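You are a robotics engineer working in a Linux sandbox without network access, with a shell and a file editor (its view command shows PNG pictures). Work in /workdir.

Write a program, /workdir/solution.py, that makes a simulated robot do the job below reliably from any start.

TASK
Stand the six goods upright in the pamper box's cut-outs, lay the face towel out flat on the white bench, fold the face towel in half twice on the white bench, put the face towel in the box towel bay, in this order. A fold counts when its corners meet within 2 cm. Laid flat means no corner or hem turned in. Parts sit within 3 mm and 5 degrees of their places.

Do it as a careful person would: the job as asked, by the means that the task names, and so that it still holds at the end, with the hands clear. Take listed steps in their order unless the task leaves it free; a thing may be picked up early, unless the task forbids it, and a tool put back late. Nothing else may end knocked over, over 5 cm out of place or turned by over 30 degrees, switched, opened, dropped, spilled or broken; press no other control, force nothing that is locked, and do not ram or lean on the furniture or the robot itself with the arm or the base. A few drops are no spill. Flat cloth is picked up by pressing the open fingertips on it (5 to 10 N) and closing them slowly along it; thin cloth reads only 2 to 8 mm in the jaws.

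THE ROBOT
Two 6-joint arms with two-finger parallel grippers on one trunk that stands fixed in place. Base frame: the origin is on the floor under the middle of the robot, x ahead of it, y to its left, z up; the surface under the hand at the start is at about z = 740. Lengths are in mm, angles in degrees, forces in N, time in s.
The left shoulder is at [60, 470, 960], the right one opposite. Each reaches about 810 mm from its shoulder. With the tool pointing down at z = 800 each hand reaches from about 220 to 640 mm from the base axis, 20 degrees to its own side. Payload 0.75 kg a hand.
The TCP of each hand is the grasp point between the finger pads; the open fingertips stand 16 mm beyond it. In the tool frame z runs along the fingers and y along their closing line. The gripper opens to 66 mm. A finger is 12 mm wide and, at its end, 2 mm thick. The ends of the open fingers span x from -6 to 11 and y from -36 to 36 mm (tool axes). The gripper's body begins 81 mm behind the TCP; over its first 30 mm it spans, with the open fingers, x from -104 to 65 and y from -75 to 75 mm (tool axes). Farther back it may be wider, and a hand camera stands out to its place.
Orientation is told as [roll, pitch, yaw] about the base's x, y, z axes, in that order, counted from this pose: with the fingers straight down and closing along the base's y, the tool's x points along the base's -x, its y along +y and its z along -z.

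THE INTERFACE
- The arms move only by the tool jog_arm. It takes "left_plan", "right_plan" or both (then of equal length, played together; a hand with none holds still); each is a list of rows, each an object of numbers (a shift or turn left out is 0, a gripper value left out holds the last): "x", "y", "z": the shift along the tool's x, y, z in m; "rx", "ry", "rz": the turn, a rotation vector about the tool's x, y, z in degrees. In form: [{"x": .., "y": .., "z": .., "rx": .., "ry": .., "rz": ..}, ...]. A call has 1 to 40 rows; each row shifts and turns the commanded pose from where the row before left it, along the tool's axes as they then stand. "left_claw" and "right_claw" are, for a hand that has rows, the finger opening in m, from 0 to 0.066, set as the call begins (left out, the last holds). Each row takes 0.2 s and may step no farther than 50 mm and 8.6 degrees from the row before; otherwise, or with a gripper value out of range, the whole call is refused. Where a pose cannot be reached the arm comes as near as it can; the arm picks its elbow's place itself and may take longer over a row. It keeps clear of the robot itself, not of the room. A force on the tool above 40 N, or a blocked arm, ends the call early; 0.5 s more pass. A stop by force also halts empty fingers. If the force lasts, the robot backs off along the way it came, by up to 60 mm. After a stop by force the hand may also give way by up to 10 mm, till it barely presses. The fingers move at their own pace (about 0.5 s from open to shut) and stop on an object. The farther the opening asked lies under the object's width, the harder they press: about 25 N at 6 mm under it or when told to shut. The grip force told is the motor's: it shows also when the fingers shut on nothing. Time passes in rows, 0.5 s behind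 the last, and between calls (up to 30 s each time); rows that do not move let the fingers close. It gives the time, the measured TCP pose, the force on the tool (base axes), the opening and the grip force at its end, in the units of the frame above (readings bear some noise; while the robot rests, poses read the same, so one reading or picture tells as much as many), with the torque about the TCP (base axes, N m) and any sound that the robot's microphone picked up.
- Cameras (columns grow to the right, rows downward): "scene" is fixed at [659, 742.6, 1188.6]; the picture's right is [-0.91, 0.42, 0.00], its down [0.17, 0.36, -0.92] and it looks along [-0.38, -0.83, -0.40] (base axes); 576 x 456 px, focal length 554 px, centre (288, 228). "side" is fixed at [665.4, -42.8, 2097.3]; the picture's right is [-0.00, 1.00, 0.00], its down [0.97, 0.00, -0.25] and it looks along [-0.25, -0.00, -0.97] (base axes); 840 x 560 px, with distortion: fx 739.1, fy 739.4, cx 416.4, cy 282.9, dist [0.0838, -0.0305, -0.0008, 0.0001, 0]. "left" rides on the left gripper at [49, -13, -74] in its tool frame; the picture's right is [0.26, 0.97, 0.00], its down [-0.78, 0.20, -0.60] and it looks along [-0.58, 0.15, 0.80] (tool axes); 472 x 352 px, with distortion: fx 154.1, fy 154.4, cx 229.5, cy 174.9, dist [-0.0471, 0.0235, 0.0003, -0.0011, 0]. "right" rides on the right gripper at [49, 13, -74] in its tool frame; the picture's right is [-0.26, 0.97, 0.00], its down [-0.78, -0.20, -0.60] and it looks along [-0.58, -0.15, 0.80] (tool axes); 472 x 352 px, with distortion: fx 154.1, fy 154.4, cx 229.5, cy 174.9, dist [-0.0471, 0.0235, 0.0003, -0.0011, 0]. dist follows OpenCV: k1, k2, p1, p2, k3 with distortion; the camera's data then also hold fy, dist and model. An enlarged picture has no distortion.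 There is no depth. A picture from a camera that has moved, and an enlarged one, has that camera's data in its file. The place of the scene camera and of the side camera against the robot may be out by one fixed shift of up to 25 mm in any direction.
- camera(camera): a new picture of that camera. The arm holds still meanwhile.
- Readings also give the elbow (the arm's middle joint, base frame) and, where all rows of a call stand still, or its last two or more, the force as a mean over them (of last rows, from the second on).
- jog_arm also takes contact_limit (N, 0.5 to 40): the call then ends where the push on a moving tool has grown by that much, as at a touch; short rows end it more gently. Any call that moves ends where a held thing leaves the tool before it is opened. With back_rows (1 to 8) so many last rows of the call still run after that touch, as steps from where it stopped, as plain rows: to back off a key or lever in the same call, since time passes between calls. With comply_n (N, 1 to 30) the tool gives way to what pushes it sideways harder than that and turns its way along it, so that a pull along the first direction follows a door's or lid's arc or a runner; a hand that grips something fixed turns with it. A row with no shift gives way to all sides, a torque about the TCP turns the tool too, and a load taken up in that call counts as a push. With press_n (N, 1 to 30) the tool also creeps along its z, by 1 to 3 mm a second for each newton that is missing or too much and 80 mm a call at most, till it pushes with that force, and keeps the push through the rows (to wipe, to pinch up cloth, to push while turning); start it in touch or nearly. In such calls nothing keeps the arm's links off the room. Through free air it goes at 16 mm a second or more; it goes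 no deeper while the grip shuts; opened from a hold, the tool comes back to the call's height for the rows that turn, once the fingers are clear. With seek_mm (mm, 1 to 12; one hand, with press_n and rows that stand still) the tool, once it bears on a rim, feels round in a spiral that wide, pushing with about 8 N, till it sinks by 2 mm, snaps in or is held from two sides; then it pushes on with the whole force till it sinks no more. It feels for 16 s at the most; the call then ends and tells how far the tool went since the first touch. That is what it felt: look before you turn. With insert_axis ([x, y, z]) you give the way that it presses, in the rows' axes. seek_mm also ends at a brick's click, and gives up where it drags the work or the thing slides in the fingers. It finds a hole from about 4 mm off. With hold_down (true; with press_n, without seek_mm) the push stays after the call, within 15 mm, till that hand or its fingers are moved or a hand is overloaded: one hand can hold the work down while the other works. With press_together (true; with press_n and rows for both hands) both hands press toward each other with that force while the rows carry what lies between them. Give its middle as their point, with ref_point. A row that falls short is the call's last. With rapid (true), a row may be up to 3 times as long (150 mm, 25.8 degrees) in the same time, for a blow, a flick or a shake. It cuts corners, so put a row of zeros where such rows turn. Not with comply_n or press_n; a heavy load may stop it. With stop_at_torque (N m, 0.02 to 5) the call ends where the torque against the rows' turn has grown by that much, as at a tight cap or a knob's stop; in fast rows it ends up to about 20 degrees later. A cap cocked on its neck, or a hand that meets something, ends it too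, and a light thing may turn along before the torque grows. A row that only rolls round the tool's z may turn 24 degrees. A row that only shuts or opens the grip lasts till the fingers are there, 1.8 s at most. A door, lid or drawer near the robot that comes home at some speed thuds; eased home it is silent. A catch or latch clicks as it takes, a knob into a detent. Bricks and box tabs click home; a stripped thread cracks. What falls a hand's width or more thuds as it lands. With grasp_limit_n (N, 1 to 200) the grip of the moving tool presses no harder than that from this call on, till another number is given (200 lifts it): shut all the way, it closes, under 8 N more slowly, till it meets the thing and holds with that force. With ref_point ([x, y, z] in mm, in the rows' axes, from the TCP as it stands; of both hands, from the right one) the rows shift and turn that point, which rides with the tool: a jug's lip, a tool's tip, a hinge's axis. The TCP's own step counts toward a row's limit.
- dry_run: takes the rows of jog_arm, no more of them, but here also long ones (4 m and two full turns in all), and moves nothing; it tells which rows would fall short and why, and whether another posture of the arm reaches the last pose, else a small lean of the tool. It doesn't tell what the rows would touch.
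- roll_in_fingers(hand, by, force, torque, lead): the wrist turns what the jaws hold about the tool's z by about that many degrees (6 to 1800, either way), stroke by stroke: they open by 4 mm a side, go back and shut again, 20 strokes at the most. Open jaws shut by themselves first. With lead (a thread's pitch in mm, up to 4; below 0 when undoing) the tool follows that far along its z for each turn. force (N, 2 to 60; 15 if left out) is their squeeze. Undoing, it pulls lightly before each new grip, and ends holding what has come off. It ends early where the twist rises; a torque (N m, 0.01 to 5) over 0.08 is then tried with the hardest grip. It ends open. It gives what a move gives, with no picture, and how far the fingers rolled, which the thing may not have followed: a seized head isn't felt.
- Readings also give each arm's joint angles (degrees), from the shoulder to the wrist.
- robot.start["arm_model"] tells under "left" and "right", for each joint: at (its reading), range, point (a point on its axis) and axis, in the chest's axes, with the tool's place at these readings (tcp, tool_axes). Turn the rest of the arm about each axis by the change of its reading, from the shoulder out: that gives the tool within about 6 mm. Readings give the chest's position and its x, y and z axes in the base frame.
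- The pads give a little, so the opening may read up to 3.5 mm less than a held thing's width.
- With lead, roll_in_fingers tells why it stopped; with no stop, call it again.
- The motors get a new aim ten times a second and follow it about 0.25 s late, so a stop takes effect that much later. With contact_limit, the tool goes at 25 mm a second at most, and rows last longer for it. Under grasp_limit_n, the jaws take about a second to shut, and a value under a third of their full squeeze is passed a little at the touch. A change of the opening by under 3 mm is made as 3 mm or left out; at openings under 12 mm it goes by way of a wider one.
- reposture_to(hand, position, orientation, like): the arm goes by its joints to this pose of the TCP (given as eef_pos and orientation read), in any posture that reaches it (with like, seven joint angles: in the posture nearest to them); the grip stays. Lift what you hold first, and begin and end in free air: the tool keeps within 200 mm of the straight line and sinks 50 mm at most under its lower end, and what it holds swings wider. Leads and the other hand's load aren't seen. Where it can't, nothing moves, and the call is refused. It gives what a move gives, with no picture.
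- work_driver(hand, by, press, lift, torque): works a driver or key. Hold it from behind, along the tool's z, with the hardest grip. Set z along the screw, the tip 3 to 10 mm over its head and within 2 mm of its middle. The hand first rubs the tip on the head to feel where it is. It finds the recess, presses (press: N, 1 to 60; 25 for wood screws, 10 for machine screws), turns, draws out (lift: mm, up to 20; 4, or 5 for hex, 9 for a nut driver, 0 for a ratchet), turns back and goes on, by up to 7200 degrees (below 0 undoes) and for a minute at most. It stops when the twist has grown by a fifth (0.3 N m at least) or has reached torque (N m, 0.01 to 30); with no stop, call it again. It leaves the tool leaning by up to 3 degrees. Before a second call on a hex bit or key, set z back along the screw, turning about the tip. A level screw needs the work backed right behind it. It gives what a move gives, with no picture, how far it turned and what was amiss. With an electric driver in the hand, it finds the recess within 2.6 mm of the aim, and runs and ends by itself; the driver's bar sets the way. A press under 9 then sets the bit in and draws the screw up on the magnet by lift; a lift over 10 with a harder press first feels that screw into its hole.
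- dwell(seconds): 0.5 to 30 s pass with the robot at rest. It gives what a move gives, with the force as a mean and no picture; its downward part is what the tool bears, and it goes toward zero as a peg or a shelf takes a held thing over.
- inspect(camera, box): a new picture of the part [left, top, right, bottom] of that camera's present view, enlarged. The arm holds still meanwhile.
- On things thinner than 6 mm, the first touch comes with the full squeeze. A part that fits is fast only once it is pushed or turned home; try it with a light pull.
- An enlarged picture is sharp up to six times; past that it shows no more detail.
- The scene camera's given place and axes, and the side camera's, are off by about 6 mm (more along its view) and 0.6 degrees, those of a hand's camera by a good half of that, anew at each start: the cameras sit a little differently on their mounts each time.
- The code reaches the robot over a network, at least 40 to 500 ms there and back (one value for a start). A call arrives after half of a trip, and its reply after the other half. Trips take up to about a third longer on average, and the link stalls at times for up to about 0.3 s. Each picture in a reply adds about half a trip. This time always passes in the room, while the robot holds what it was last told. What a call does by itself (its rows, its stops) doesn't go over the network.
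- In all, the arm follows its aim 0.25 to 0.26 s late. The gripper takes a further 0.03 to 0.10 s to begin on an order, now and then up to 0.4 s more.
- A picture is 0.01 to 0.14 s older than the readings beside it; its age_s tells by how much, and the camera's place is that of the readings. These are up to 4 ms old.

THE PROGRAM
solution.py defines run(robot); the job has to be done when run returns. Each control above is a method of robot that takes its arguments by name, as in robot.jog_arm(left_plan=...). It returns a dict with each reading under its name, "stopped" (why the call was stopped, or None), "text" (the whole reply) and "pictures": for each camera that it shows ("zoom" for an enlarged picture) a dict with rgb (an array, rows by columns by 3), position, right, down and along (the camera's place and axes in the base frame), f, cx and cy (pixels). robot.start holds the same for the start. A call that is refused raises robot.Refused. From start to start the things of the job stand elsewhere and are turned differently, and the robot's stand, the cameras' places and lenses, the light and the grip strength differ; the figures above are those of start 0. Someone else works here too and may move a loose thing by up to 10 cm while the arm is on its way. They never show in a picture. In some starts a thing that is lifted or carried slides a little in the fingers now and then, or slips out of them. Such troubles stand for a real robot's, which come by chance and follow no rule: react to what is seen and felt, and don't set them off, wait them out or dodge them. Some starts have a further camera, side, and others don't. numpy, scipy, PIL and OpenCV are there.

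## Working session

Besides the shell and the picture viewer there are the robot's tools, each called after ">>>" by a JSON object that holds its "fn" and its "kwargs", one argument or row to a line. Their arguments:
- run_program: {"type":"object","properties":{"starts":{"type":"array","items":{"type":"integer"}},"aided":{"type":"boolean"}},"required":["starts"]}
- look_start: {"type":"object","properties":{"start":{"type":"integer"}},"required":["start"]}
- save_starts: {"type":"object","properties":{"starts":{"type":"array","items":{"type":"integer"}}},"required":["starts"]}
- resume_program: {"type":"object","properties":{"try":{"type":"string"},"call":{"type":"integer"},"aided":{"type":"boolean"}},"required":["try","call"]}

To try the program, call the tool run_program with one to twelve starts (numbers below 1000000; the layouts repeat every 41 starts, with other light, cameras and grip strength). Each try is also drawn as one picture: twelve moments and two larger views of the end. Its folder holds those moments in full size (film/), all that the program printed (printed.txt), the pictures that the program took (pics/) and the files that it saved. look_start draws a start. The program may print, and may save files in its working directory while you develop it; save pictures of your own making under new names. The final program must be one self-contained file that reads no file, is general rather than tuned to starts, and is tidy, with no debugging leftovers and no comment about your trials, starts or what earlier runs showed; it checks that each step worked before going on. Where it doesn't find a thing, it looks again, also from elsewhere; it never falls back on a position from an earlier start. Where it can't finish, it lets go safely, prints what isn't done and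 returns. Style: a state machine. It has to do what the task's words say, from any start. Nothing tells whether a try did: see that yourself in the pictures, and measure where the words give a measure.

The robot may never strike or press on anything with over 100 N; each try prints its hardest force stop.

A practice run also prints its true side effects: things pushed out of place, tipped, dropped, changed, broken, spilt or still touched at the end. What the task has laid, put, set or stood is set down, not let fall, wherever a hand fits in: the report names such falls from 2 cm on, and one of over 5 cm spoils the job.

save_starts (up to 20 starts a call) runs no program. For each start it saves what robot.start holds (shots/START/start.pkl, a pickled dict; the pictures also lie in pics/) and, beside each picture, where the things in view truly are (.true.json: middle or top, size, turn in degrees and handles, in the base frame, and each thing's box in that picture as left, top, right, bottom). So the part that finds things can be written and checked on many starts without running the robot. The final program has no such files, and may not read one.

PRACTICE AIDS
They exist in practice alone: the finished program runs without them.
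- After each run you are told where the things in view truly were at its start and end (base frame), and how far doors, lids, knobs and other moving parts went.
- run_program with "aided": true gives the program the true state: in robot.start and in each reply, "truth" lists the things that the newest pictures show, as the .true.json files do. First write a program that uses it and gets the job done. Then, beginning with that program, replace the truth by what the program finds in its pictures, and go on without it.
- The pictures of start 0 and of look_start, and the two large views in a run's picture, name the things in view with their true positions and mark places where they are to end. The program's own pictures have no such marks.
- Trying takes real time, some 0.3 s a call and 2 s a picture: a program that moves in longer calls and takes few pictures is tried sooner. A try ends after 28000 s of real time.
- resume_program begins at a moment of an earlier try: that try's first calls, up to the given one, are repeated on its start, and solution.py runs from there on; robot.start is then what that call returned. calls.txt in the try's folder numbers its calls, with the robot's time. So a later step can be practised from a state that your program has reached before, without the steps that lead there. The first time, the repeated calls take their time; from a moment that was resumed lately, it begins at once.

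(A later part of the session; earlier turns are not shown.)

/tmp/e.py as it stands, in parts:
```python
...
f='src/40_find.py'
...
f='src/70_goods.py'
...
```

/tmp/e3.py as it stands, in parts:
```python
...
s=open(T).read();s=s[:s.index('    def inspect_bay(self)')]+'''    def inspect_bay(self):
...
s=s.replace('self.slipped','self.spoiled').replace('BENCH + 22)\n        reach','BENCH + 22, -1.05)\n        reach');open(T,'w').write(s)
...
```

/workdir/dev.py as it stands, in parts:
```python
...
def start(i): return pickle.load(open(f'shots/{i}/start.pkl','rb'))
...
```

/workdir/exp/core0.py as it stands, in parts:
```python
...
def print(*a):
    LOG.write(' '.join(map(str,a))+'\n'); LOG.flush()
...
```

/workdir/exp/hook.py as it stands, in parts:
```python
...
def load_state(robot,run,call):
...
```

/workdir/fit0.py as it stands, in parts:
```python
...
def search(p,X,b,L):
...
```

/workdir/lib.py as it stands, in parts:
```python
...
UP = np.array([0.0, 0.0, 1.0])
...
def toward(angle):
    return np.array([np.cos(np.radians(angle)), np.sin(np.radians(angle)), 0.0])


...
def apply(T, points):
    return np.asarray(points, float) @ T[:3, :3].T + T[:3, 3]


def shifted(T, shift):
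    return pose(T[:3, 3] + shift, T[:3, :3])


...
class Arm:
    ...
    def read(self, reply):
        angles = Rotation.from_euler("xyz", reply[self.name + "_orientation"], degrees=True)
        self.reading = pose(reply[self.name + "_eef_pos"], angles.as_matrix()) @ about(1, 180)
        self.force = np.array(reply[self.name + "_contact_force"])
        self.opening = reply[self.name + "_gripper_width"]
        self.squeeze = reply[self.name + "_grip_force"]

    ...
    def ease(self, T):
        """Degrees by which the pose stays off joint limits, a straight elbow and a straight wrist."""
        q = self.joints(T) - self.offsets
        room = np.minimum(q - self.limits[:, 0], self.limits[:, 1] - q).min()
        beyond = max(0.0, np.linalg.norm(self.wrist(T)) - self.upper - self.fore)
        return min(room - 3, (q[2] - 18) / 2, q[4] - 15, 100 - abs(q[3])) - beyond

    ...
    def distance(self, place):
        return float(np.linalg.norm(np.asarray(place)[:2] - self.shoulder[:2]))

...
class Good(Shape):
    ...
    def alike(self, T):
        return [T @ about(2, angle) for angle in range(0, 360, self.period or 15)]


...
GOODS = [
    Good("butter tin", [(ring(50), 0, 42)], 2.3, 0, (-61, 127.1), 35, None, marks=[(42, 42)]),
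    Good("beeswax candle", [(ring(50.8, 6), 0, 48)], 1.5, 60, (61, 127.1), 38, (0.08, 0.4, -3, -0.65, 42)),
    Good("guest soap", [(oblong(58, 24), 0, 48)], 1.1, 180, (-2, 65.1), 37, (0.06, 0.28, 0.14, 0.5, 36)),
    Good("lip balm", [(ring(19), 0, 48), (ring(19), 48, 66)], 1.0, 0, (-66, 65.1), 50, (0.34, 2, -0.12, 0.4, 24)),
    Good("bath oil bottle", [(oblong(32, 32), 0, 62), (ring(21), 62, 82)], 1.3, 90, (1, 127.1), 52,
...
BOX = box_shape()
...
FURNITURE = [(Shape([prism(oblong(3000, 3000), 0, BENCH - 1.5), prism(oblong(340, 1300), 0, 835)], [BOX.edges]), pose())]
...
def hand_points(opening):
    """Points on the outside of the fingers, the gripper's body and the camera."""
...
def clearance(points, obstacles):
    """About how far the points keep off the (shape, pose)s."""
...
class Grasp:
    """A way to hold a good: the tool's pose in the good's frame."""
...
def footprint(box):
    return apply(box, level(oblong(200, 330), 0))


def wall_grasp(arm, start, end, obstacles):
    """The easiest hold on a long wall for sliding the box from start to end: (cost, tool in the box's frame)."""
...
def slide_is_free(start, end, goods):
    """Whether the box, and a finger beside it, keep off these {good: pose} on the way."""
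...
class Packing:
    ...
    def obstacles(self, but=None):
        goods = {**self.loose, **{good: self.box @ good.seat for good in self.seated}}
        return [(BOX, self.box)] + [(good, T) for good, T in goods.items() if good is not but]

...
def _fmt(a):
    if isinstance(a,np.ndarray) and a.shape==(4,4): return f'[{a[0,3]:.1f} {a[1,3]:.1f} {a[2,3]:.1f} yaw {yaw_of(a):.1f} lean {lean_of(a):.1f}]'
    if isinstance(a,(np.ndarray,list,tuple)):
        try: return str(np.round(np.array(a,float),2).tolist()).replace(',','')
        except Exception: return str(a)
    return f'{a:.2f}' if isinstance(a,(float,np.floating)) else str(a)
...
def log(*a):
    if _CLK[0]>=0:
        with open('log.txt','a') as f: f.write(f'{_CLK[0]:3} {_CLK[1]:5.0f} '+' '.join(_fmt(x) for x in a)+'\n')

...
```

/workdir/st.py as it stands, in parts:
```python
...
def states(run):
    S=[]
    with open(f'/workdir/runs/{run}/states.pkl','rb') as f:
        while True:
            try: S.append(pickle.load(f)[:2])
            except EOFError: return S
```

View /workdir/runs/095_start82/film.png

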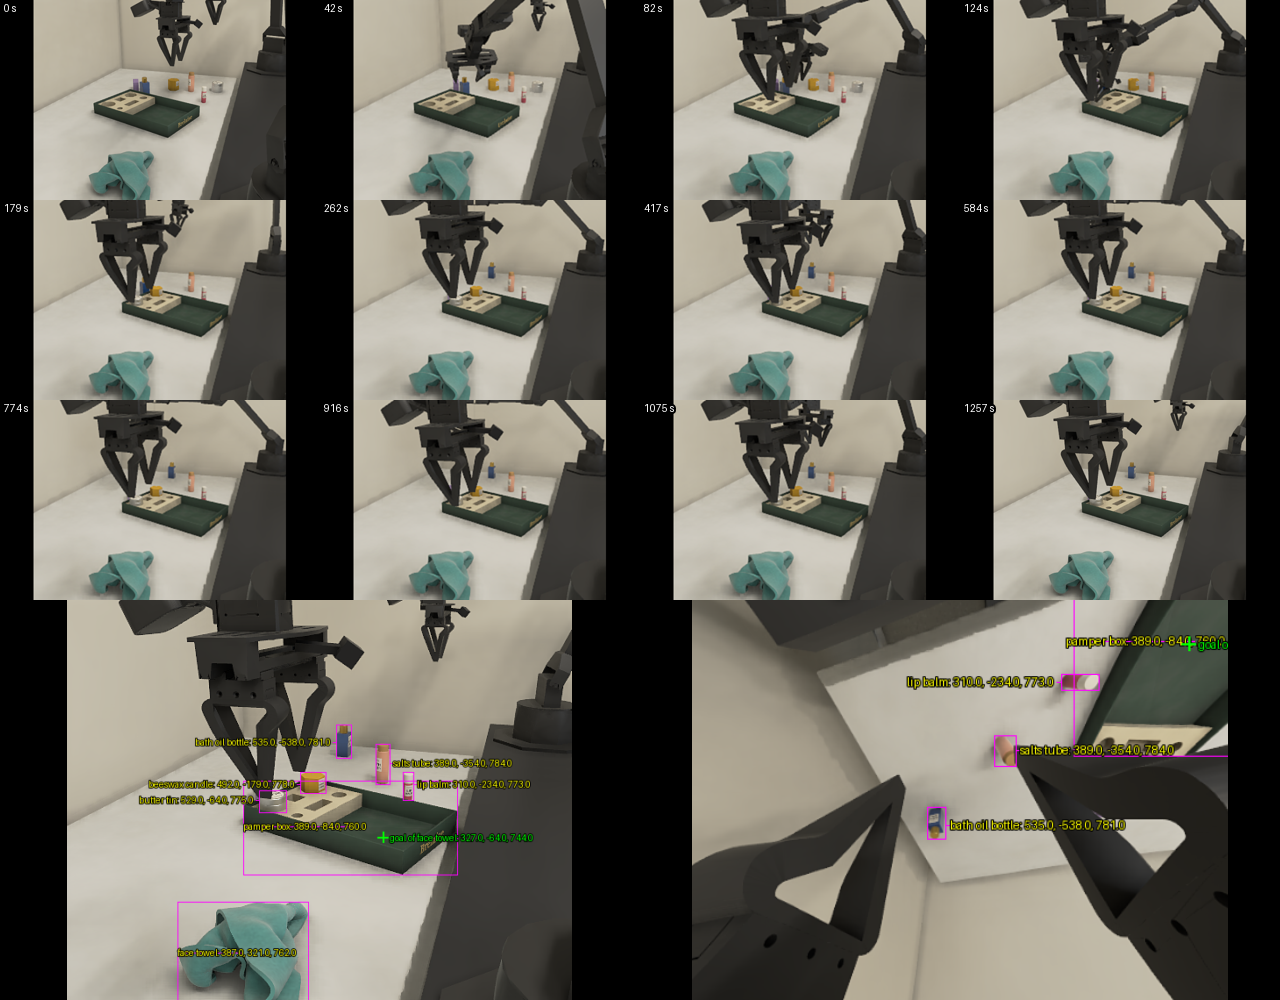

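```bash
cd /workdir && cat src/20_shapes*.py | sed -n 120,220p; cat qv.py st.py
```

```text
    """A good as a stack of (outline, foot, top) parts; its frame lies in the middle of its foot.

    `period` is the turn after which it looks the same (0 if round), `grip` the height at which it
    is held and `tint` the span of its redness and blueness with the height of that colour.
    """

    def __init__(self, name, parts, bevel, period, place, grip, tint, marks=()):
        edges = [rim(ring(diameter), z, light=-1, step=2) for diameter, z in marks]
        for outline, low, high in parts:
            edges += [rim(outline, low, cap=-1, crease=low > 0, bevel=bevel * (low == 0), step=2),
                      rim(outline, high, bevel=bevel, step=2),
                      posts(outline, low, high, bevel=bevel * (len(outline) < 9), step=2)]
        super().__init__([prism(*part) for part in parts], edges)
        self.name, self.period, self.grip, self.tint = name, period, grip, tint
        self.outline = parts[0][0]
        self.height = parts[-1][2]
        self.radius = float(np.linalg.norm(self.outline, axis=1).max())
        self.seat = pose([*place, HOLE_FLOOR])

    def width(self, facing):
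        return float(np.ptp(self.outline @ toward(facing + 90)[:2]))

    def alike(self, T):
        return [T @ about(2, angle) for angle in range(0, 360, self.period or 15)]


BENCH = 740.0
WALL_TOP, INSERT_TOP, HOLE_FLOOR, BAY_FLOOR = 38.4, 31.0, 14.0, 4.0
BAY_MIDDLE = np.array([0.0, -65.0, BAY_FLOOR])
GOODS = [
    Good("butter tin", [(ring(50), 0, 42)], 2.3, 0, (-61, 127.1), 35, None, marks=[(42, 42)]),
    Good("beeswax candle", [(ring(50.8, 6), 0, 48)], 1.5, 60, (61, 127.1), 38, (0.08, 0.4, -3, -0.65, 42)),
    Good("guest soap", [(oblong(58, 24), 0, 48)], 1.1, 180, (-2, 65.1), 37, (0.06, 0.28, 0.14, 0.5, 36)),
    Good("lip balm", [(ring(19), 0, 48), (ring(19), 48, 66)], 1.0, 0, (-66, 65.1), 50, (0.34, 2, -0.12, 0.4, 24)),
    Good("bath oil bottle", [(oblong(32, 32), 0, 62), (ring(21), 62, 82)], 1.3, 90, (1, 127.1), 52,
         (-1, -0.05, 0.15, 1, 50)),
    Good("salts tube", [(ring(28), 0, 76), (ring(23), 76, 88)], 1.0, 0, (65, 65.1), 62, (0.14, 0.36, -0.42, -0.07, 60)),
]


def box_shape():
    """The box, with its frame under its middle and the insert toward +y."""
    outer, inner = oblong(200.3, 330), oblong(191.8, 321.6)
    insert = oblong(191.8, 129.8) + [0, 95.9]
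    solids = [prism(oblong(3.5, 330) + [x, 0], 1, WALL_TOP - 1) for x in (-98, 98)]
    solids += [prism(oblong(200, 3.5) + [0, y], 1, WALL_TOP - 1) for y in (-163, 163)]
    solids.append(prism(insert, 0, INSERT_TOP))
    wall = dict(crease=False, light=1, bevel=1.2, step=5)
    inside = rim(inner, WALL_TOP, side=-1, **wall)
    edges = [rim(outer, WALL_TOP, **wall), rim(outer, 0, cap=-1, **wall), inside[inside[:, 1] > 45],
             rim(insert, BAY_FLOOR, cap=-1, crease=False, light=-1, step=4)[:48],
             rim(insert, INSERT_TOP, crease=False, light=-1, step=4)[:48],
             rim(insert, INSERT_TOP, light=-1, step=4)[48:]]
    for good in GOODS:
        hole = good.outline * (1 + 0.65 / abs(good.outline).max(0)) + good.seat[:2, 3]
        edges.append(rim(hole, INSERT_TOP, side=-1, light=-1))
    return Shape(solids, edges)


BOX = box_shape()
import pickle,glob,sys
exec(open('/workdir/solution.py').read())
from st import states
def views(run):
    out=[]
    with open(f'/workdir/runs/{run}/views.pkl','rb') as f:
        while True:
            try: out.append(pickle.load(f))
            except EOFError: return out
def mk(v,arms):
    arm=arms[v['name']];arm.reading=v['reading'];arm.opening=v['opening'];arm.offsets=v['offsets'];arm.camera=v['camera']
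    rgb=cv2.imdecode(v['png'],1);L=v['lens']
    return View(dict(rgb=rgb,f=L['focal'][0],fy=L['focal'][1],cx=L['centre'][0],cy=L['centre'][1],dist=L['dist']),arm)
def getarms(run):
    job,_=load_state(None,run,states(run)[2][0]);return {a.name:a for a in job.rig.arms}
import pickle
def states(run):
    S=[]
    with open(f'/workdir/runs/{run}/states.pkl','rb') as f:
        while True:
            try: S.append(pickle.load(f)[:2])
            except EOFError: return S
```

```bash
cd /workdir && cat > g1.py <<'EOF'
exec(open('qv.py').read())
S=states('095_start82');print([s for s in S if s[0]<145][-12:])
job,_=load_state(None,'095_start82',136)
arm=job.rig.right;good=GOODS[2];start=job.loose[good];obs=job.obstacles(good)
print(_fmt(start),_fmt(job.box),arm.distance(start[:3,3]))
for facing in (0,90):
  for tilt in (35,45,55,60,75,90,105,120):
    g=Grasp(good,facing,tilt)
    for T in good.alike(start):
        hand=T@g.pose
        if hand[2,2]<-0.5: print(facing,tilt,round(arm.ease(hand),1),round(arm.ease(shifted(hand,UP*40)),1),round(clearance(apply(hand,hand_points(g.opening)),obs+FURNITURE),1),_fmt(hand[:3,2]))
middle=apply(start,UP*24)
print('gap',clearance(middle[None],[(BOX,job.box)]))
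for a in range(0,360,30):
    T=shifted(job.box,70*toward(a));print(a,footprint(T)[:,0].min().round(),slide_is_free(job.box,T,job.loose),clearance(middle[None],[(BOX,T)]).round(),T[1,3].round(),job.home[1,3].round(),wall_grasp(arm,job.box,T,job.obstacles()[1:])[0])
EOF
python3 - < g1.py; cat src/10_arm*.py
```

```text
[(106, 'recover'), (110, 'survey'), (124, 'choose'), (124, 'pick'), (124, 'make_room'), (124, 'pick'), (130, 'set_down'), (136, 'choose'), (136, 'pick'), (136, 'make_room'), (136, 'recover'), (140, 'survey')]
[603.2 -191.5 769.0 yaw 104.4 lean 90.0] [391.4 -82.4 740.0 yaw -107.0 lean 0.0] 610.3821157965252
0 35 -103.2 -96.7 -13.2 [0.2 -0.79 -0.57]
0 45 -87.3 -82.4 -14.6 [0.18 -0.68 -0.71]
0 55 -71.6 -68.0 -3.2 [0.14 -0.56 -0.82]
0 60 -64.0 -61.0 5.5 [0.12 -0.48 -0.87]
0 75 -42.6 -42.6 13.4 [0.06 -0.25 -0.97]
0 90 -24.9 -26.2 15.9 [-0.0 0.0 -1.0]
0 105 -12.4 -12.7 18.8 [-0.06 0.25 -0.97]
0 120 -4.4 -1.3 20.8 [-0.12 0.48 -0.87]
gap 57.169057123896266
0 274.0 False -2.0 -82.0 -46.0 5.95585329694159
30 265.0 False 9.0 -47.0 -46.0 5.95852005978257
60 239.0 False 41.0 -22.0 -46.0 5.949214105715246
90 204.0 True 77.0 -12.0 -46.0 5.819847301819191
120 169.0 True 108.0 -22.0 -46.0 5.652302803322687
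150 144.0 True 125.0 -47.0 -46.0 5.7088528021845475
180 134.0 True 124.0 -82.0 -46.0 4.850538504964969
210 144.0 False 105.0 -117.0 -46.0 12.856864695568415
240 169.0 False 73.0 -143.0 -46.0 6.183228467651373
270 204.0 False 37.0 -152.0 -46.0 3.8473399543424627
300 239.0 False 6.0 -143.0 -46.0 3.6804241705158898
330 265.0 False -2.0 -117.0 -46.0 3.8184823837422766
# ------------------------------------------------------------------ geometry

UP = np.array([0.0, 0.0, 1.0])
FINGERTIPS = np.array([3.4, 0.0, 16.0])


class Trouble(Exception):
    """A step that did not work; the state machine decides how to go on."""


class Stopped(Trouble):
    """A move that the robot ended early."""


def first(entry):
    return entry[0]


def unit(v):
    return np.asarray(v, float) / (np.linalg.norm(v, axis=-1, keepdims=True) + 1e-12)


def wrap(angle, period=360.0):
    return (angle + period / 2) % period - period / 2


def heading(v):
    return float(np.degrees(np.arctan2(v[1], v[0])))


def toward(angle):
    return np.array([np.cos(np.radians(angle)), np.sin(np.radians(angle)), 0.0])


def at_height(p, z):
    return np.array([p[0], p[1], z], float)


def turn(vector):
    return Rotation.from_rotvec(vector, degrees=True).as_matrix()


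def turn_vector(matrix):
    return Rotation.from_matrix(matrix).as_rotvec(degrees=True)


def pose(place=(0, 0, 0), axes=None):
    T = np.eye(4)
    T[:3, 3] = place
    if axes is not None:
        T[:3, :3] = axes
    return T


def about(axis, angle):
    """The pose that is turned about axis 0, 1 or 2."""
    c, s = np.cos(np.radians(angle)), np.sin(np.radians(angle))
    i, j = (axis + 1) % 3, (axis + 2) % 3
    T = np.eye(4)
    T[i, i], T[i, j], T[j, i], T[j, j] = c, -s, s, c
    return T


def inverse(T):
    return pose(-T[:3, :3].T @ T[:3, 3], T[:3, :3].T)


def apply(T, points):
    return np.asarray(points, float) @ T[:3, :3].T + T[:3, 3]


def shifted(T, shift):
    return pose(T[:3, 3] + shift, T[:3, :3])


def nudge(change):
    """The pose made of a shift and a turn vector."""
    return pose(change[:3], turn(change[3:]))


def difference(A, B):
    """The shift and the turn vector that lead from A to B, in the axes of A."""
    change = inverse(A) @ B
    return np.concatenate([change[:3, 3], turn_vector(change[:3, :3])])


def upright(place, yaw):
    return pose(place) @ about(2, yaw)


def yaw_of(T):
    return heading(T[:2, 0])


def lean_of(T):
    return float(np.degrees(np.arccos(np.clip(T[2, 2], -1, 1))))


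def lies(T):
    return lean_of(T) > 45


def blend(A, B, share):
    part = turn(turn_vector(B[:3, :3] @ A[:3, :3].T) * share)
    return pose(A[:3, 3] + share * (B[:3, 3] - A[:3, 3]), part @ A[:3, :3])


def tool(place, facing, tilt=0.0):
    """A tool pose whose camera looks along `facing`; with tilt the fingers point that way too."""
    return pose(place) @ about(2, facing) @ about(1, 180 - tilt)


def tips_at(place, facing, lean=0.0, way=0.0):
    """The tool pose that has the fingertips at a place, leaning so that they point toward `way`."""
    return pose(place, turn(lean * toward(way - 90))) @ tool([0, 0, 0], facing) @ pose(-FINGERTIPS)


# ------------------------------------------------------------------ arms


def told_pose(picture):
    axes = Rotation.from_matrix(np.transpose([picture["right"], picture["down"], picture["along"]]))
    return pose(picture["position"], axes.as_matrix())


class Lens:
    """How points in a camera's frame map to its pixels."""

    def __init__(self, picture):
        self.size = np.array(np.shape(picture["rgb"])[1::-1])
        self.focal = np.array([picture["f"], picture.get("fy", picture["f"])])
        self.centre = np.array([picture["cx"], picture["cy"]])
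        self.dist = np.array(picture.get("dist", np.zeros(5)), float)

    def project(self, points):
        x, y = np.moveaxis(points[..., :2] / np.maximum(points[..., 2:], 1e-3), -1, 0).clip(-9, 9)
        k1, k2, p1, p2, k3 = self.dist
        r2 = np.minimum(x * x + y * y, 4)
        scale = 1 + r2 * (k1 + r2 * (k2 + r2 * k3))
        bent = [x * scale + 2 * p1 * x * y + p2 * (r2 + 2 * x * x), y * scale + p1 * (r2 + 2 * y * y) + 2 * p2 * x * y]
        return np.stack(bent, -1) * self.focal + self.centre

    def rays(self, pixels):
        flat = (np.reshape(pixels, (-1, 1, 2)) - self.centre) / self.focal
        straight = cv2.undistortPoints(flat, np.eye(3), self.dist)[:, 0]
        return unit(np.column_stack([straight, np.ones(len(straight))]))


class Arm:
    """Kinematics and state of one arm.

    The joints are: azimuth, lean of the upper arm, bend of the elbow, roll of the forearm, pitch
    and roll of the wrist. They truly stand `offsets` away from where the motors read them. `goal`
    is the true pose that is wanted and `aim` what the robot was told to get there.
    """

    def __init__(self, name, start):
        model = start["arm_model"][name]
        points = np.array(model["point"]) + start["chest position"]
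        self.name = name
        self.side = 1 if name == "left" else -1
        self.shoulder = points[1]
        self.upper = np.linalg.norm(points[3] - points[1])
        self.fore = np.linalg.norm(points[5] - points[3])
        self.hand = np.linalg.norm(np.array(model["tcp"]) - model["point"][5])
        self.offsets = np.zeros(6)
        self.read(start)
        self.camera = self.camera_as_told = inverse(self.reading) @ told_pose(start["pictures"][name])
        self.lens = Lens(start["pictures"][name])
        self.halt()
        used = [0, 1, 3, 4, 5, 6]
        zero = np.array(model["at"])[used] - self.joints(self.reading)
        zero[[0, 3, 5]] = 0
        self.limits = np.array(model["range"])[used] - zero[:, None]

    def read(self, reply):
        angles = Rotation.from_euler("xyz", reply[self.name + "_orientation"], degrees=True)
        self.reading = pose(reply[self.name + "_eef_pos"], angles.as_matrix()) @ about(1, 180)
        self.force = np.array(reply[self.name + "_contact_force"])
        self.opening = reply[self.name + "_gripper_width"]
        self.squeeze = reply[self.name + "_grip_force"]

    def forward(self, q):
        elbow = upright(self.shoulder, q[0]) @ about(1, q[1]) @ pose(UP * self.upper)
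        wrist = elbow @ about(1, q[2]) @ pose(UP * self.fore)
        return wrist @ about(2, q[3]) @ about(1, q[4]) @ about(2, q[5]) @ pose(UP * self.hand)

    def wrist(self, T):
        return T[:3, 3] - self.hand * T[:3, 2] - self.shoulder

    def forearm(self, T):
        """Points from the wrist toward the elbow."""
        azimuth, lean = self.joints(T)[:2]
        elbow = apply(about(2, azimuth) @ about(1, lean), UP * self.upper)
        return self.shoulder + np.linspace(self.wrist(T), elbow, 6)[:4]

    def joints(self, T):
        w = self.wrist(T)
        a, b, d = self.upper, self.fore, np.linalg.norm(w)
        bend = np.arccos(np.clip((d * d - a * a - b * b) / (2 * a * b), -1, 1))
        lean = np.arctan2(np.hypot(w[0], w[1]), w[2]) - np.arctan2(b * np.sin(bend), a + b * np.cos(bend))
        R = (about(2, heading(w)) @ about(1, np.degrees(lean + bend)))[:3, :3].T @ T[:3, :3]
        rest = np.arctan2(R[1, 2], R[0, 2]), np.arccos(np.clip(R[2, 2], -1, 1)), np.arctan2(R[2, 1], -R[2, 0])
        return np.array([heading(w), *np.degrees([lean, bend, *rest])])

    def ease(self, T):
        """Degrees by which the pose stays off joint limits, a straight elbow and a straight wrist."""
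        q = self.joints(T) - self.offsets
        room = np.minimum(q - self.limits[:, 0], self.limits[:, 1] - q).min()
        beyond = max(0.0, np.linalg.norm(self.wrist(T)) - self.upper - self.fore)
        return min(room - 3, (q[2] - 18) / 2, q[4] - 15, 100 - abs(q[3])) - beyond

    def ease_along(self, poses):
        """The least ease of poses between which the wrist must not roll the long way round."""
        rolls = [self.joints(T)[5] for T in poses]
        return min(100 - abs(np.diff(rolls)).max(initial=0), *map(self.ease, poses))

    def within_reach(self, T):
        """The pose, drawn toward the shoulder if the elbow would have to be straight."""
        w = self.wrist(T)
        most = np.sqrt(max((self.upper + self.fore - 6) ** 2 - w[2] ** 2, 1))
        return shifted(T, -toward(heading(w)) * max(0.0, np.hypot(w[0], w[1]) - most))

    def reaching(self, place, facing, least=0):
        """The pose with the fingertips at a place that leans outward no more than the reach demands."""
        tried = []
        for lean, inward in product(range(least, 60, 5), (0, 25, 50)):
            T = tips_at(place, facing, lean, self.bearing(place) - self.side * inward)
            tried.append((self.ease(T), T))
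            if tried[-1][0] > 4:
                break
        return max(tried, key=first)[1]

    def leg(self, A, B):
        """The way from A to B as a function of the share gone; wide turns go the way the joints can."""
        a, b = self.joints(A), self.joints(B)
        if abs(b[5] - a[5]) < 100:
            return lambda share: blend(A, B, share)
        return lambda share: pose(blend(A, B, share)[:3, 3], self.forward(a + share * (b - a))[:3, :3])

    def bearing(self, place):
        return heading(np.asarray(place)[:2] - self.shoulder[:2])

    def distance(self, place):
        return float(np.linalg.norm(np.asarray(place)[:2] - self.shoulder[:2]))

    def truly(self, reading):
        return self.forward(self.joints(reading) + self.offsets)

    @property
    def now(self):
        return self.truly(self.reading)

    @property
    def tips(self):
        return apply(self.now, FINGERTIPS)

    def halt(self):
        self.aim, self.goal = self.reading, self.now
        self.trim, self.slack = np.zeros(6), np.zeros(6)

    def command(self, T, press=0.0):
        """The aim for the next goal: each joint is told to lead by what weight and friction take away."""
        q = self.joints(self.within_reach(T))
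        lever = self.distance(T[:3, 3] - 100 * T[:3, 2]) / 1000
        lead = np.array([0.15, 0.26 - lever + press, -0.11, 0.2, 0.27, 0.22])
        play = np.array([0.28, 3.6 * lever - 0.13, 0.9, 0.36, 0.48, 0.45])
        self.slack = np.clip(self.slack + 5 * (q - self.joints(self.within_reach(self.goal))), -play, 0)
        self.goal = T
        return self.within_reach(self.forward(q - self.offsets + lead + self.slack + self.trim))

    def learn(self, gain=1.0):
        """Make later aims allow for what the joints now lack, in free air."""
        lack = self.joints(self.within_reach(self.goal)) - self.joints(self.now)
        self.trim = (self.trim + gain * lack).clip(-1.2, 1.2)


def row(before, after):
    values = difference(before, after) / [1000, 1000, 1000, 1, 1, 1]
    return dict(zip(("x", "y", "z", "rx", "ry", "rz"), map(float, values)))
```

```bash
cd /workdir && python3 - 094 < f2.py | cut -c1-170; grep -h variant runs/094*/log.txt | cut -c1-260 | sort | uniq -c | sort -rn | head -8; python3 - 094 095 < f2.py | tail -7; python3 - 09 08 < f2.py | tail -7;  python3 - 095 < chain.py | cut -c1-250
```

```text
094 62 1 [-5.56 16.16] [-7.75 9.21] near [10.  7.] far [9. 9.] -> 2nd [9. 9.] 3rd [10.  5.] top [-6.  5.] 16.0 lean 16 ('6.6', '5.6]')
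094 62 0 [-0.27 14.0] [-9.15 7.83] near [13.  2.] far [ 7. 10.] -> 2nd [9. 8.] 3rd [6. 1.] top [-8. 12.] 17.5 lean 0 ('6.3', '7.9]')
094 63 0 [-0.31 13.0] [-7.22 8.83] near [11.  2.] far [8. 8.] -> 2nd [8. 7.] 3rd [16. 11.] top [ 1. 12.] 19.1 lean 0 ('4.0', '33.3]')
094 63 1 [-1.48 16.97] [-12.19 6.66] near [14.  4.] far [ 7. 12.] -> 2nd [ 8. 11.] 3rd [10. 10.] top [-2. 11.] 14.1 lean 16 ('4.2', '32.7]')
094 64 0 [2.42 14.11] [-2.21 4.91] near [12. -1.] far [4. 3.] -> 2nd [6. 1.] 3rd [10. -7.] top [-11.   6.] 25.5 lean 8 ('5.3', '18.1]')
094 64 0 [-1.76 13.93] [-8.31 5.56] near [13.  2.] far [ 4. 10.] -> 2nd [10.  4.] 3rd [16. -3.] top [1. 5.] 17.1 lean 0 ('5.1', '18.9]')
094 65 1 [-11.93 15.87] [-9.77 3.69] near [13. 14.] far [ 4. 10.] -> 2nd [ 5. 10.] 3rd [8. 4.] top [-9. 10.] 19.0 lean 16 ('6.8', '4.4]')
094 65 1 [-9.78 10.21] [-9.93 3.21] near [ 7. 10.] far [3. 9.] -> 2nd [ 3. 10.] 3rd [ 7. 11.] top [-11.  10.] 18.0 lean 24 ('7.8', '6.7]')
094 66 1 [-4.33 9.86] [-1.03 0.97] near [6. 5.] far [0. 2.] -> 2nd [0. 1.] 3rd [ 8. -6.] top [-13.  -1.] 22.1 lean 0 ('5.1', '7.8]')
094 66 0 [-5.19 14.94] [-9.09 6.88] near [12.  7.] far [ 5. 10.] -> 2nd [9. 5.] 3rd [9. 1.] top [-5. 15.] 20.5 lean 16 ('7.3', '8.4]')
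094 67 0 [-5.33 15.25] [-5.69 7.26] near [12.  8.] far [7. 7.] -> 2nd [7. 6.] 3rd [10. 11.] top [-1. 17.] 17.0 lean 16 ('5.6', '5.0]')
094 68 1 [-4.11 18.98] [-10.06 9.94] near [15.  6.] far [11. 10.] -> 2nd [11.  9.] 3rd [5. 2.] top [3. 3.] 14.2 lean 16 ('5.0', '7.9]')
094 68 1 [-2.65 17.06] [-18.89 5.39] near [15.  2.] far [ 4. 19.] -> 2nd [10. 12.] 3rd [11. -3.] top [-4.  4.] 16.6 lean 16 ('6.3', '11.2]')
094 69 1 [-13.78 13.24] [-8.16 2.54] near [12. 13.] far [2. 9.] -> 2nd [3. 9.] 3rd [7. 5.] top [-11.   4.] 17.5 lean 8 ('5.9', '4.6]')
094 69 0 [-11.34 16.78] [-6.14 6.88] near [14. 13.] far [7. 6.] -> 2nd [8. 6.] 3rd [7. 7.] top [-3.  6.] 11.0 lean 16 ('6.3', '3.4]')
094 70 0 [-4.82 12.72] [1.81 3.12] near [10.  7.] far [ 3. -1.] -> 2nd [ 3. -2.] 3rd [ 8. -4.] top [-8.  3.] 17.7 lean 8 ('5.2', '5.8]')
094 71 0 [0.57 11.03] [-8.23 5.68] near [11. -2.] far [4. 8.] -> 2nd [9. 4.] 3rd [13.  4.] top [-1. 13.] 16.6 lean 0 ('6.2', '7.8]')
094 71 1 [-4.64 9.19] [-6.84 4.27] near [8. 6.] far [5. 7.] -> 2nd [5. 7.] 3rd [ 8. -1.] top [-7.  8.] 17.5 lean 16 ('3.9', '32.7]')
094 72 0 [-4.1 13.72] [-10.44 5.19] near [11.  6.] far [ 4. 10.] -> 2nd [10.  4.] 3rd [16. -1.] top [2. 3.] 16.0 lean 16 ('5.8', '5.8]')
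094 73 1 [-7.44 15.8] [-6.14 4.83] near [15. 10.] far [5. 7.] -> 2nd [5. 7.] 3rd [13.  1.] top [-3.  7.] 17.5 lean 8 ('4.2', '31.7]')
094 73 1 [-6.0 5.0] [-8.0 5.0] near [3. 7.] far [4. 7.] -> 2nd [4. 7.] 3rd [ 8. 11.] top [-8. 12.] 16.0 lean 16 ('7.4', '9.3]')
mean [11.4  6.1  5.3  8.1  6.8  6.3  9.9  2.7 -4.9  8.  17.5]
sd [3.  4.3 2.4 3.9 2.9 3.5 3.1 5.7 4.6 4.6 2.9]
3rd-top x [-0.2 -0.1 -1.1 -0.1 14.8] res 2.5
3rd-top y [-0.5  0.6  0.7  0.2 -5.3] res 3.5
top x [ 0.4 -0.2  0.9  0.2 -4.9] res 3.3
top y [-0.4 -0.   0.6  0.2  8. ] res 4.3
spread [ 0.1 -0.3 -0.5 -0.2 17.5] res 2.2
      6   0     0 variant 1 {'fold': [{'left': (9, 28, 4, 19), 'right': (9, 36, 26, 19)}, {'left': (22, 25, 15, 30), 'right': (27, 26, 18, 30)}]}
      6   0     0 variant 0 {'fold': [{'left': (9, 23, 2, 19), 'right': (9, 35, 24, 19)}, {'left': (22, 25, 15, 30), 'right': (27, 26, 18, 30)}]}
      1 546  1185 variant 0 {'fold': [{'left': (9, 23, 2, 19), 'right': (9, 35, 24, 19)}, {'left': (22, 25, 15, 30), 'right': (27, 26, 18, 30)}]}
      1 532  1161 variant 0 {'fold': [{'left': (9, 23, 2, 19), 'right': (9, 35, 24, 19)}, {'left': (22, 25, 15, 30), 'right': (27, 26, 18, 30)}]}
      1 524  1182 variant 1 {'fold': [{'left': (9, 28, 4, 19), 'right': (9, 36, 26, 19)}, {'left': (22, 25, 15, 30), 'right': (27, 26, 18, 30)}]}
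      1 496  1052 variant 1 {'fold': [{'left': (9, 28, 4, 19), 'right': (9, 36, 26, 19)}, {'left': (22, 25, 15, 30), 'right': (27, 26, 18, 30)}]}
      1 429   927 variant 0 {'fold': [{'left': (9, 23, 2, 19), 'right': (9, 35, 24, 19)}, {'left': (22, 25, 15, 30), 'right': (27, 26, 18, 30)}]}
mean [11.6  3.4  5.4  7.   6.9  5.1 11.4  2.6 -4.2 10.  18.5]
sd [3.3 4.8 2.8 4.6 3.  3.9 3.7 5.  4.1 5.2 3.3]
3rd-top x [ 0.1 -0.2 -0.7 -0.  15.6] res 3.3
3rd-top y [-0.4  0.6  0.5  0.3 -7.4] res 3.6
top x [ 0.  -0.3  0.5  0.2 -4.2] res 3.5
top y [-0.  -0.5  0.2  0.1 10. ] res 4.4
spread [ 0.1 -0.4 -0.4 -0.1 18.5] res 2.6
mean [11.   2.   4.7  5.8  5.8  4.2 10.3  0.7 -4.6  9.2 18.4]
sd [3.1 4.7 2.7 4.3 3.  3.9 4.3 4.8 4.8 5.2 3.1]
3rd-top x [-0.   0.  -0.4 -0.  14.9] res 3.2
3rd-top y [-0.4  0.6  0.3  0.3 -8.5] res 3.3
top x [ 0.1 -0.2  0.5  0.1 -4.6] res 4.3
top y [-0.1 -0.5  0.3  0.3  9.2] res 4.2
spread [ 0.  -0.3 -0.2 -0.1 18.4] res 2.7
095s122 2392 d12 1@219<4.6,4.4>(0.98) FLAT
    U4.2(0.41) 1@474<7.9,6.4>(0.9) 1j@510<8.1,6.2>(0.85) U4.4(0.47) d0 1@595<3.7,7.0>(0.83) Aj@628<4.6,4.6>(0.97) FLAT
    U5.1(0.57) 1@871<6.8,4.0>(0.71)
095s74 2578 d0 1@279<7.6,7.0>(0.69) d1 Aj@331<4.3,3.8>(0.97) FLAT
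    U4.3(0.4) d0 Aj@521<3.2,2.3>(0.5) Aj@550<4.0,3.1>(0.97) FLAT
    U7.4(0.42) 0h@748<8.1,7.6>(0.45) U3.6 !!789[stopped in row 4(right hand): the held thing left] Aj@808<7.0,4.1>(0.58) 1h@836<4.9,4.0>(0.97) FLAT
    U7.6(0.33)
095s75 2413 d2 !!215[stopped in row 4(left hand): the force on the too] d0 1h@251<3.3,3.8>(0.73) d0 Aj@309<3.8,5.0>(0.99) FLAT
    U3.9(0.4) d0 0h@464<6.3,4.0>(0.58) 1j@497<4.0,3.9>(0.97) FLAT
    U7.2(0.33) A@677<3.4,3.3>(0.46) d27 A@735<3.4,4.2>(0.48) D@764<9.2,3.1>(0.5) U3.9(0.45) 1@825<6.1,4.0>(0.69) d35 Aj@888<5.0,3.9>(0.97) FLAT
   
095s76 2332 d20 A@238<3.6,4.9>(0.99) FLAT
    !!382[the fingers did not get all four layers] U4.1(0.33) 0j@459<8.3,2.2>(0.63) Aj@487<3.9,3.9>(0.99) FLAT
    U7.3(0.37) 0h@646<6.6,5.3>(0.41) 1@673<8.2,3.4>(0.55) d53 Aj@727<6.1,4.1>(0.98) FLAT
    U7.0(0.43) 1h@933<4.4,3.1>(0.61) d42 A@987<4.1,8.2>(0.97)
095s77 2443 d17 A@347<4.7,3.6>(0.97) FLAT
    U2.9(0.4) d0 Aj@563<2.9,6.8>(0.43) U0.0 U4.4(0.55) d0 1j@661<6.8,3.9>(0.82) Aj@693<3.9,4.9>(0.96) FLAT
    !!854[a layer slipped out of the fingers] U4.7(0.46) d7 1h@920<3.1,7.3>(0.44) U7.0(0.3) 1@981<3.1,8.3>(0.29) U2.9 !!1024[stopped in row 4(left hand): the held thing left ]
095s78 2361 1h@205<4.0,9.9>(0.54) d26 Aj@267<2.3,4.0>(0.97) FLAT
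    U4.3(0.55) d0 1@469<6.6,5.0>(0.82) Aj@501<2.0,2.3> !!508[stopped in row 4(left hand): the held thing left ] Dh@532<3.3,4.3>(0.42) d145 d20 A@609<4.0,3.0> !!628[stopped in row 1(right hand): the held thing left] d4 A@672<4.0,4.3>(0.93) d62 Aj@730<
    U5.9(0.38) d45 1h@955<4.0,7.9>(0.63)
095s79 2394 d0 d20 d8 A@250<4.6,3.6>(0.98) FLAT
    U4.4(0.56) 1@459<4.8,4.0>(0.84) d0 Aj@514<4.0,4.0>(0.98) FLAT
    U7.8(0.35) 1@695<6.3,6.8>(0.5) 1@732<4.0,6.7>(0.47) U6.1(0.44) 1h@789<6.8,6.3>(0.31) U5.9(0.45) d0 1@879<4.0,4.6>(0.61) d21 Aj@939<4.9,4.2>(0.86) Aj@968<3.6,4.4>(0.87) d0 0j@1022<6.7,6.3>(0.85)
095s80 1710 d1 1h@302<2.6,7.6>(0.71) d0 Aj@359<4.3,4.0>(0.99) FLAT
    U7.3(0.41) A@547<3.6,4.0>(0.79) Aj@581<5.0,4.0>(0.96) FLAT
   
095s82 1251 
095s93 2343 d5 A@221<3.7,4.2>(0.97) FLAT
    U4.4(0.5) 1@470<5.3,4.0>(0.68) d0 Aj@528<4.0,3.5>(1.0) FLAT
    U6.6(0.33) Ah@724<4.4,2.2>(0.56) 1@758<4.4,3.7>(0.74) d0 Aj@825<4.2,4.4>(1.0) FLAT
    U4.4(0.42) 1h@1046<3.7,4.0>(0.66) d43
095s96 1496 d18 d4 d4 A@299<4.8,4.0>(1.0) FLAT
    U4.6(0.6) 1@466<7.2,4.0>(0.82) d0 Aj@520<4.2,3.8>(0.99) FLAT
   
095s99 1598 d25 d25 1@226<4.2,4.2>(0.97) FLAT
    !!294[an edge of the towel is not straight] FLAT
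    U4.2(0.47) d6 d0 d0 1h@542<2.6,3.2>(0.95) Aj@573<2.7,3.8>(0.99) FLAT
   
```

```bash
cd /workdir && cat > g2.py <<'EOF'
import glob,re,ast,sys,numpy as np
np.set_printoptions(linewidth=200,suppress=True,precision=1)
def corners(l):
    m=re.search(r'T (\[\[.*\]\])',l);return np.array(ast.literal_eval(m[1].replace(' ',',')),float)
for pre in sys.argv[1:]:
  rows=[]
  for d in sorted(glob.glob(f'runs/{pre}*')):
    L=open(d+'/log.txt').read().splitlines();cs={}
    for l in L:
        w=l.split()
        if w[2]=='shape' and '| T' in l: C=corners(l)
        if w[2]=='corner':
            a=re.findall(r'\[([^\]]*)\]',l);cs[w[3]+w[4]]=(np.array(a[0].split(),float),np.array(a[1].split(),float))
        if w[2]=='before' and w[3]=='1': B=C
        if w[2]=='fold2' and 'SPREAD' in l:
            A=corners(l);near=np.argsort(B[:,0]);n=near[:2][np.argsort(B[near[:2],2])];f=near[2:][np.argsort(B[near[2:],2])]
            a=B[f[0]]-B[n[0]];a[2]=0;a/=np.linalg.norm(a);M=np.array([a,np.cross([0,0,1],a)]).T
            r=np.r_[cs['left3'][1]@M,cs['right0'][1]@M,cs['left2'][1]@M,cs['right1'][1]@M,(cs['right0'][0]-B[n[0]])@M,(A[n[1]]-A[n[0]])@M,np.linalg.norm((A[:,None]-A)[...,:2],axis=2).max()]
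            rows.append(r)
  R=np.array(rows);print(pre,'left3 right0 left2 right1 | right0-true | 3rd-top, spread\n',R.mean(0),'\n',R.std(0))
EOF
python3 - 094 095 < g2.py
```

```text
094 left3 right0 left2 right1 | right0-true | 3rd-top, spread
 [ 0.5  2.9  1.3  1.7  2.6  1.9 -0.9  0.8 -1.2  0.5 14.8 -5.3 17.5] 
 [1.6 3.1 1.6 3.4 4.4 2.5 2.1 3.1 3.9 1.9 4.  4.6 2.9]
095 left3 right0 left2 right1 | right0-true | 3rd-top, spread
 [ 0.3  3.1  0.6  2.   1.9  0.7 -2.9  0.  -1.8 -2.6 16.3 -9.2 19.5] 
 [1.7 3.3 2.5 3.6 2.7 2.3 6.3 2.6 2.1 3.3 3.4 4.7 3.3]
```

```bash
cd /workdir && grep -n "does not go" -B32 runs/095_start77/log.txt | cut -c1-170 | head -90; grep -n "does not go" -B14 runs/094_start70/log.txt | cut -c1-170 | head -40
```

```text
68-105   178 hover [-1.4 0.77 -3.36 0.49 0.25 0.12]
69-106   179 dipped [-0.89 -0.44 -3.93 0.4 0.15 0.22]
70-107   181 wall [2.0 0.09 -3.91 0.42 0.08 0.44]
71-108   183 upright 1 guest soap [2.49 -3.63 -0.19 -0.24 -0.39 0.11]
72-111   186 held guest soap [-0.03 0.34 0.83 -0.1 -0.26 0.54]
73-112   186 box [0.16 -2.23 0.65 -0.27 -0.06 0.11] 0.95 144
74-113   189 hover [-1.38 -1.15 -1.27 0.03 0.09 0.03]
75-114   190 hover [-1.54 0.03 -1.61 0.24 -0.01 0.05]
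76-115   191 dipped [-1.3 -0.75 -2.91 0.24 -0.01 0.04]
77-116   193 wall [1.81 -0.17 -3.18 0.37 0.15 0.42]
78-117   195 upright 2 guest soap [2.74 -1.97 0.3 -0.46 -0.44 0.34]
79-120   198 held guest soap [0.2 -0.82 -0.9 -1.22 -0.39 -1.67]
80-121   198 box [0.16 -1.09 0.43 -0.29 -0.05 0.01] 0.97 142
81-122   201 hover [-2.6 -0.7 -1.37 -0.17 0.14 -0.08]
82-123   202 hover [-0.68 -1.42 -0.78 -0.17 -0.19 -0.23]
83-124   203 dipped [-1.81 0.79 -3.67 0.65 0.12 0.22]
84-125   205 wall [2.22 0.34 -3.71 0.88 0.07 0.54]
85-126   207 upright 3 guest soap [3.4 -3.63 0.2 -0.17 -0.25 0.4]
86-129   211 held guest soap [-0.09 0.51 0.15 0.59 0.04 -0.25]
87-130   211 box [0.31 -1.64 0.78 -0.25 -0.03 0.05] 0.95 143
88-131   213 hover [-2.36 -0.92 -1.16 -0.06 0.31 0.1]
89-132   214 hover [-0.18 -0.61 -0.91 0.17 -0.19 0.07]
90-133   215 dipped [-0.41 -1.33 -4.25 0.06 -0.21 -0.04]
91-134   217 wall [2.34 0.81 -4.14 0.57 0.06 0.24]
92-135   219 upright 4 guest soap [3.1 -1.67 -0.31 -0.36 -0.54 -0.11]
93-138   222 held guest soap [0.21 -0.47 -0.24 -0.59 -0.26 0.25]
94-139   222 box [0.31 -1.1 0.49 -0.28 -0.02 0.1] 0.96 141
95-140   225 hover [-0.64 -0.01 -0.98 0.13 0.17 0.14]
96-141   226 hover [-0.12 -0.35 -2.41 0.03 -0.06 -0.03]
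97-142   227 dipped [-0.36 -0.24 -3.67 0.24 -0.04 0.06]
98-143   229 wall [0.57 0.37 -3.77 0.47 0.01 0.46]
99-144   231 upright 5 guest soap [1.61 -3.1 0.0 -0.37 -0.48 0.05]
100:145   233 TROUBLE the guest soap does not go into its cut-out
--
123-172   279 hover [-1.72 -0.13 -4.55 0.51 0.27 -0.11]
124-173   281 dipped [-0.2 -1.26 -3.8 -0.07 0.04 -0.07]
125-174   283 wall [0.97 -0.41 -3.7 0.36 0.23 0.47]
126-175   285 upright 1 guest soap [2.09 -3.39 0.07 -0.49 -0.24 0.3]
127-178   288 held guest soap [-0.09 0.23 0.01 0.26 0.04 -0.0]
128-179   288 box [0.16 -0.71 0.79 -0.32 -0.13 0.07] 1.00 128
129-180   291 hover [-1.44 -1.16 -2.79 0.02 0.12 0.24]
130-181   292 hover [-0.39 -0.48 -0.52 0.09 0.06 -0.24]
131-182   293 dipped [-0.84 -1.06 -3.7 0.19 0.05 -0.24]
132-183   295 wall [1.15 0.26 -3.98 0.44 0.17 0.58]
133-184   297 upright 2 guest soap [1.87 -2.22 -0.19 -0.21 -0.41 0.22]
134-187   300 held guest soap [0.01 -0.09 0.02 -0.21 -0.21 -0.35]
135-188   300 box [0.12 -0.57 0.69 -0.33 -0.15 0.05] 1.00 128
136-189   303 hover [-1.46 -0.26 -1.4 -0.19 0.35 0.08]
137-190   304 hover [0.08 -0.07 -1.38 0.02 0.06 0.15]
138-191   305 dipped [-0.89 1.28 -3.77 0.73 0.22 0.41]
139-192   307 wall [3.01 0.04 -3.86 0.64 0.02 0.44]
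140-193   309 upright 3 guest soap [3.72 -3.58 -0.11 -0.12 -0.62 0.37]
141-196   313 held guest soap [0.16 -0.25 -0.15 -0.16 0.06 0.3]
142-197   313 box [0.0 -2.06 0.7 -0.31 -0.13 0.09] 0.96 130
143-198   315 hover [-0.84 0.01 -1.39 0.01 0.37 -0.05]
144-199   316 hover [0.42 0.04 -1.8 0.32 0.2 0.12]
145-200   317 dipped [0.53 -0.51 -3.91 0.06 -0.09 0.41]
146-201   319 wall [2.84 0.11 -4.34 0.19 -0.14 0.74]
147-202   321 upright 4 guest soap [2.9 -3.28 -0.3 -0.27 -0.75 0.28]
148-205   325 held guest soap [0.06 0.07 -0.01 0.14 -0.14 0.05]
149-206   325 box [0.17 -1.01 0.61 -0.31 -0.13 0.05] 0.99 129
150-207   327 hover [-0.77 -0.78 -2.08 -0.23 0.24 0.2]
151-208   328 hover [-0.57 -0.6 -2.35 0.05 0.0 -0.14]
152-209   330 dipped [-1.02 0.02 -3.68 0.26 0.02 -0.02]
153-210   331 wall [0.44 -0.42 -3.63 0.87 0.19 0.34]
154-211   333 upright 5 guest soap [1.33 -3.57 -0.11 -0.36 -0.4 0.45]
155:212   335 TROUBLE the guest soap does not go into its cut-out
103-167   333 held butter tin [-1.57 0.21 -0.06 0.49 3.27 -0.0]
104-168   333 box [0.23 -0.61 0.63 0.09 0.01 -0.1] 0.99 110
105-169   336 hover [0.76 2.92 -3.06 0.37 0.21 -0.04]
106-170   337 hover [-0.75 1.51 -0.88 -0.13 0.13 0.26]
107-171   339 dipped [-0.56 1.7 -4.81 -0.03 0.19 -0.15]
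108-172   341 wall [-0.16 1.36 -5.55 -0.02 0.2 -0.34]
109-173   342 upright 4 butter tin [4.08 1.12 0.35 -1.32 -0.76 1.48]
110-176   347 held butter tin [-2.53 0.1 -0.23 0.3 4.83 0.0]
111-177   347 box [0.66 -0.92 0.4 0.08 0.06 -0.06] 0.94 104
112-178   350 hover [0.23 1.79 -2.85 0.31 0.21 0.16]
113-179   352 hover [-1.94 0.22 -2.12 -0.08 0.29 0.0]
114-180   353 dipped [-0.82 0.59 -4.24 -0.36 -0.0 0.36]
115-181   355 wall [-0.04 0.28 -4.76 -0.18 -0.0 -0.32]
116-182   356 upright 5 butter tin [8.38 6.37 5.07 -1.33 -1.34 1.43]
117:183   358 TROUBLE the butter tin does not go into its cut-out
```

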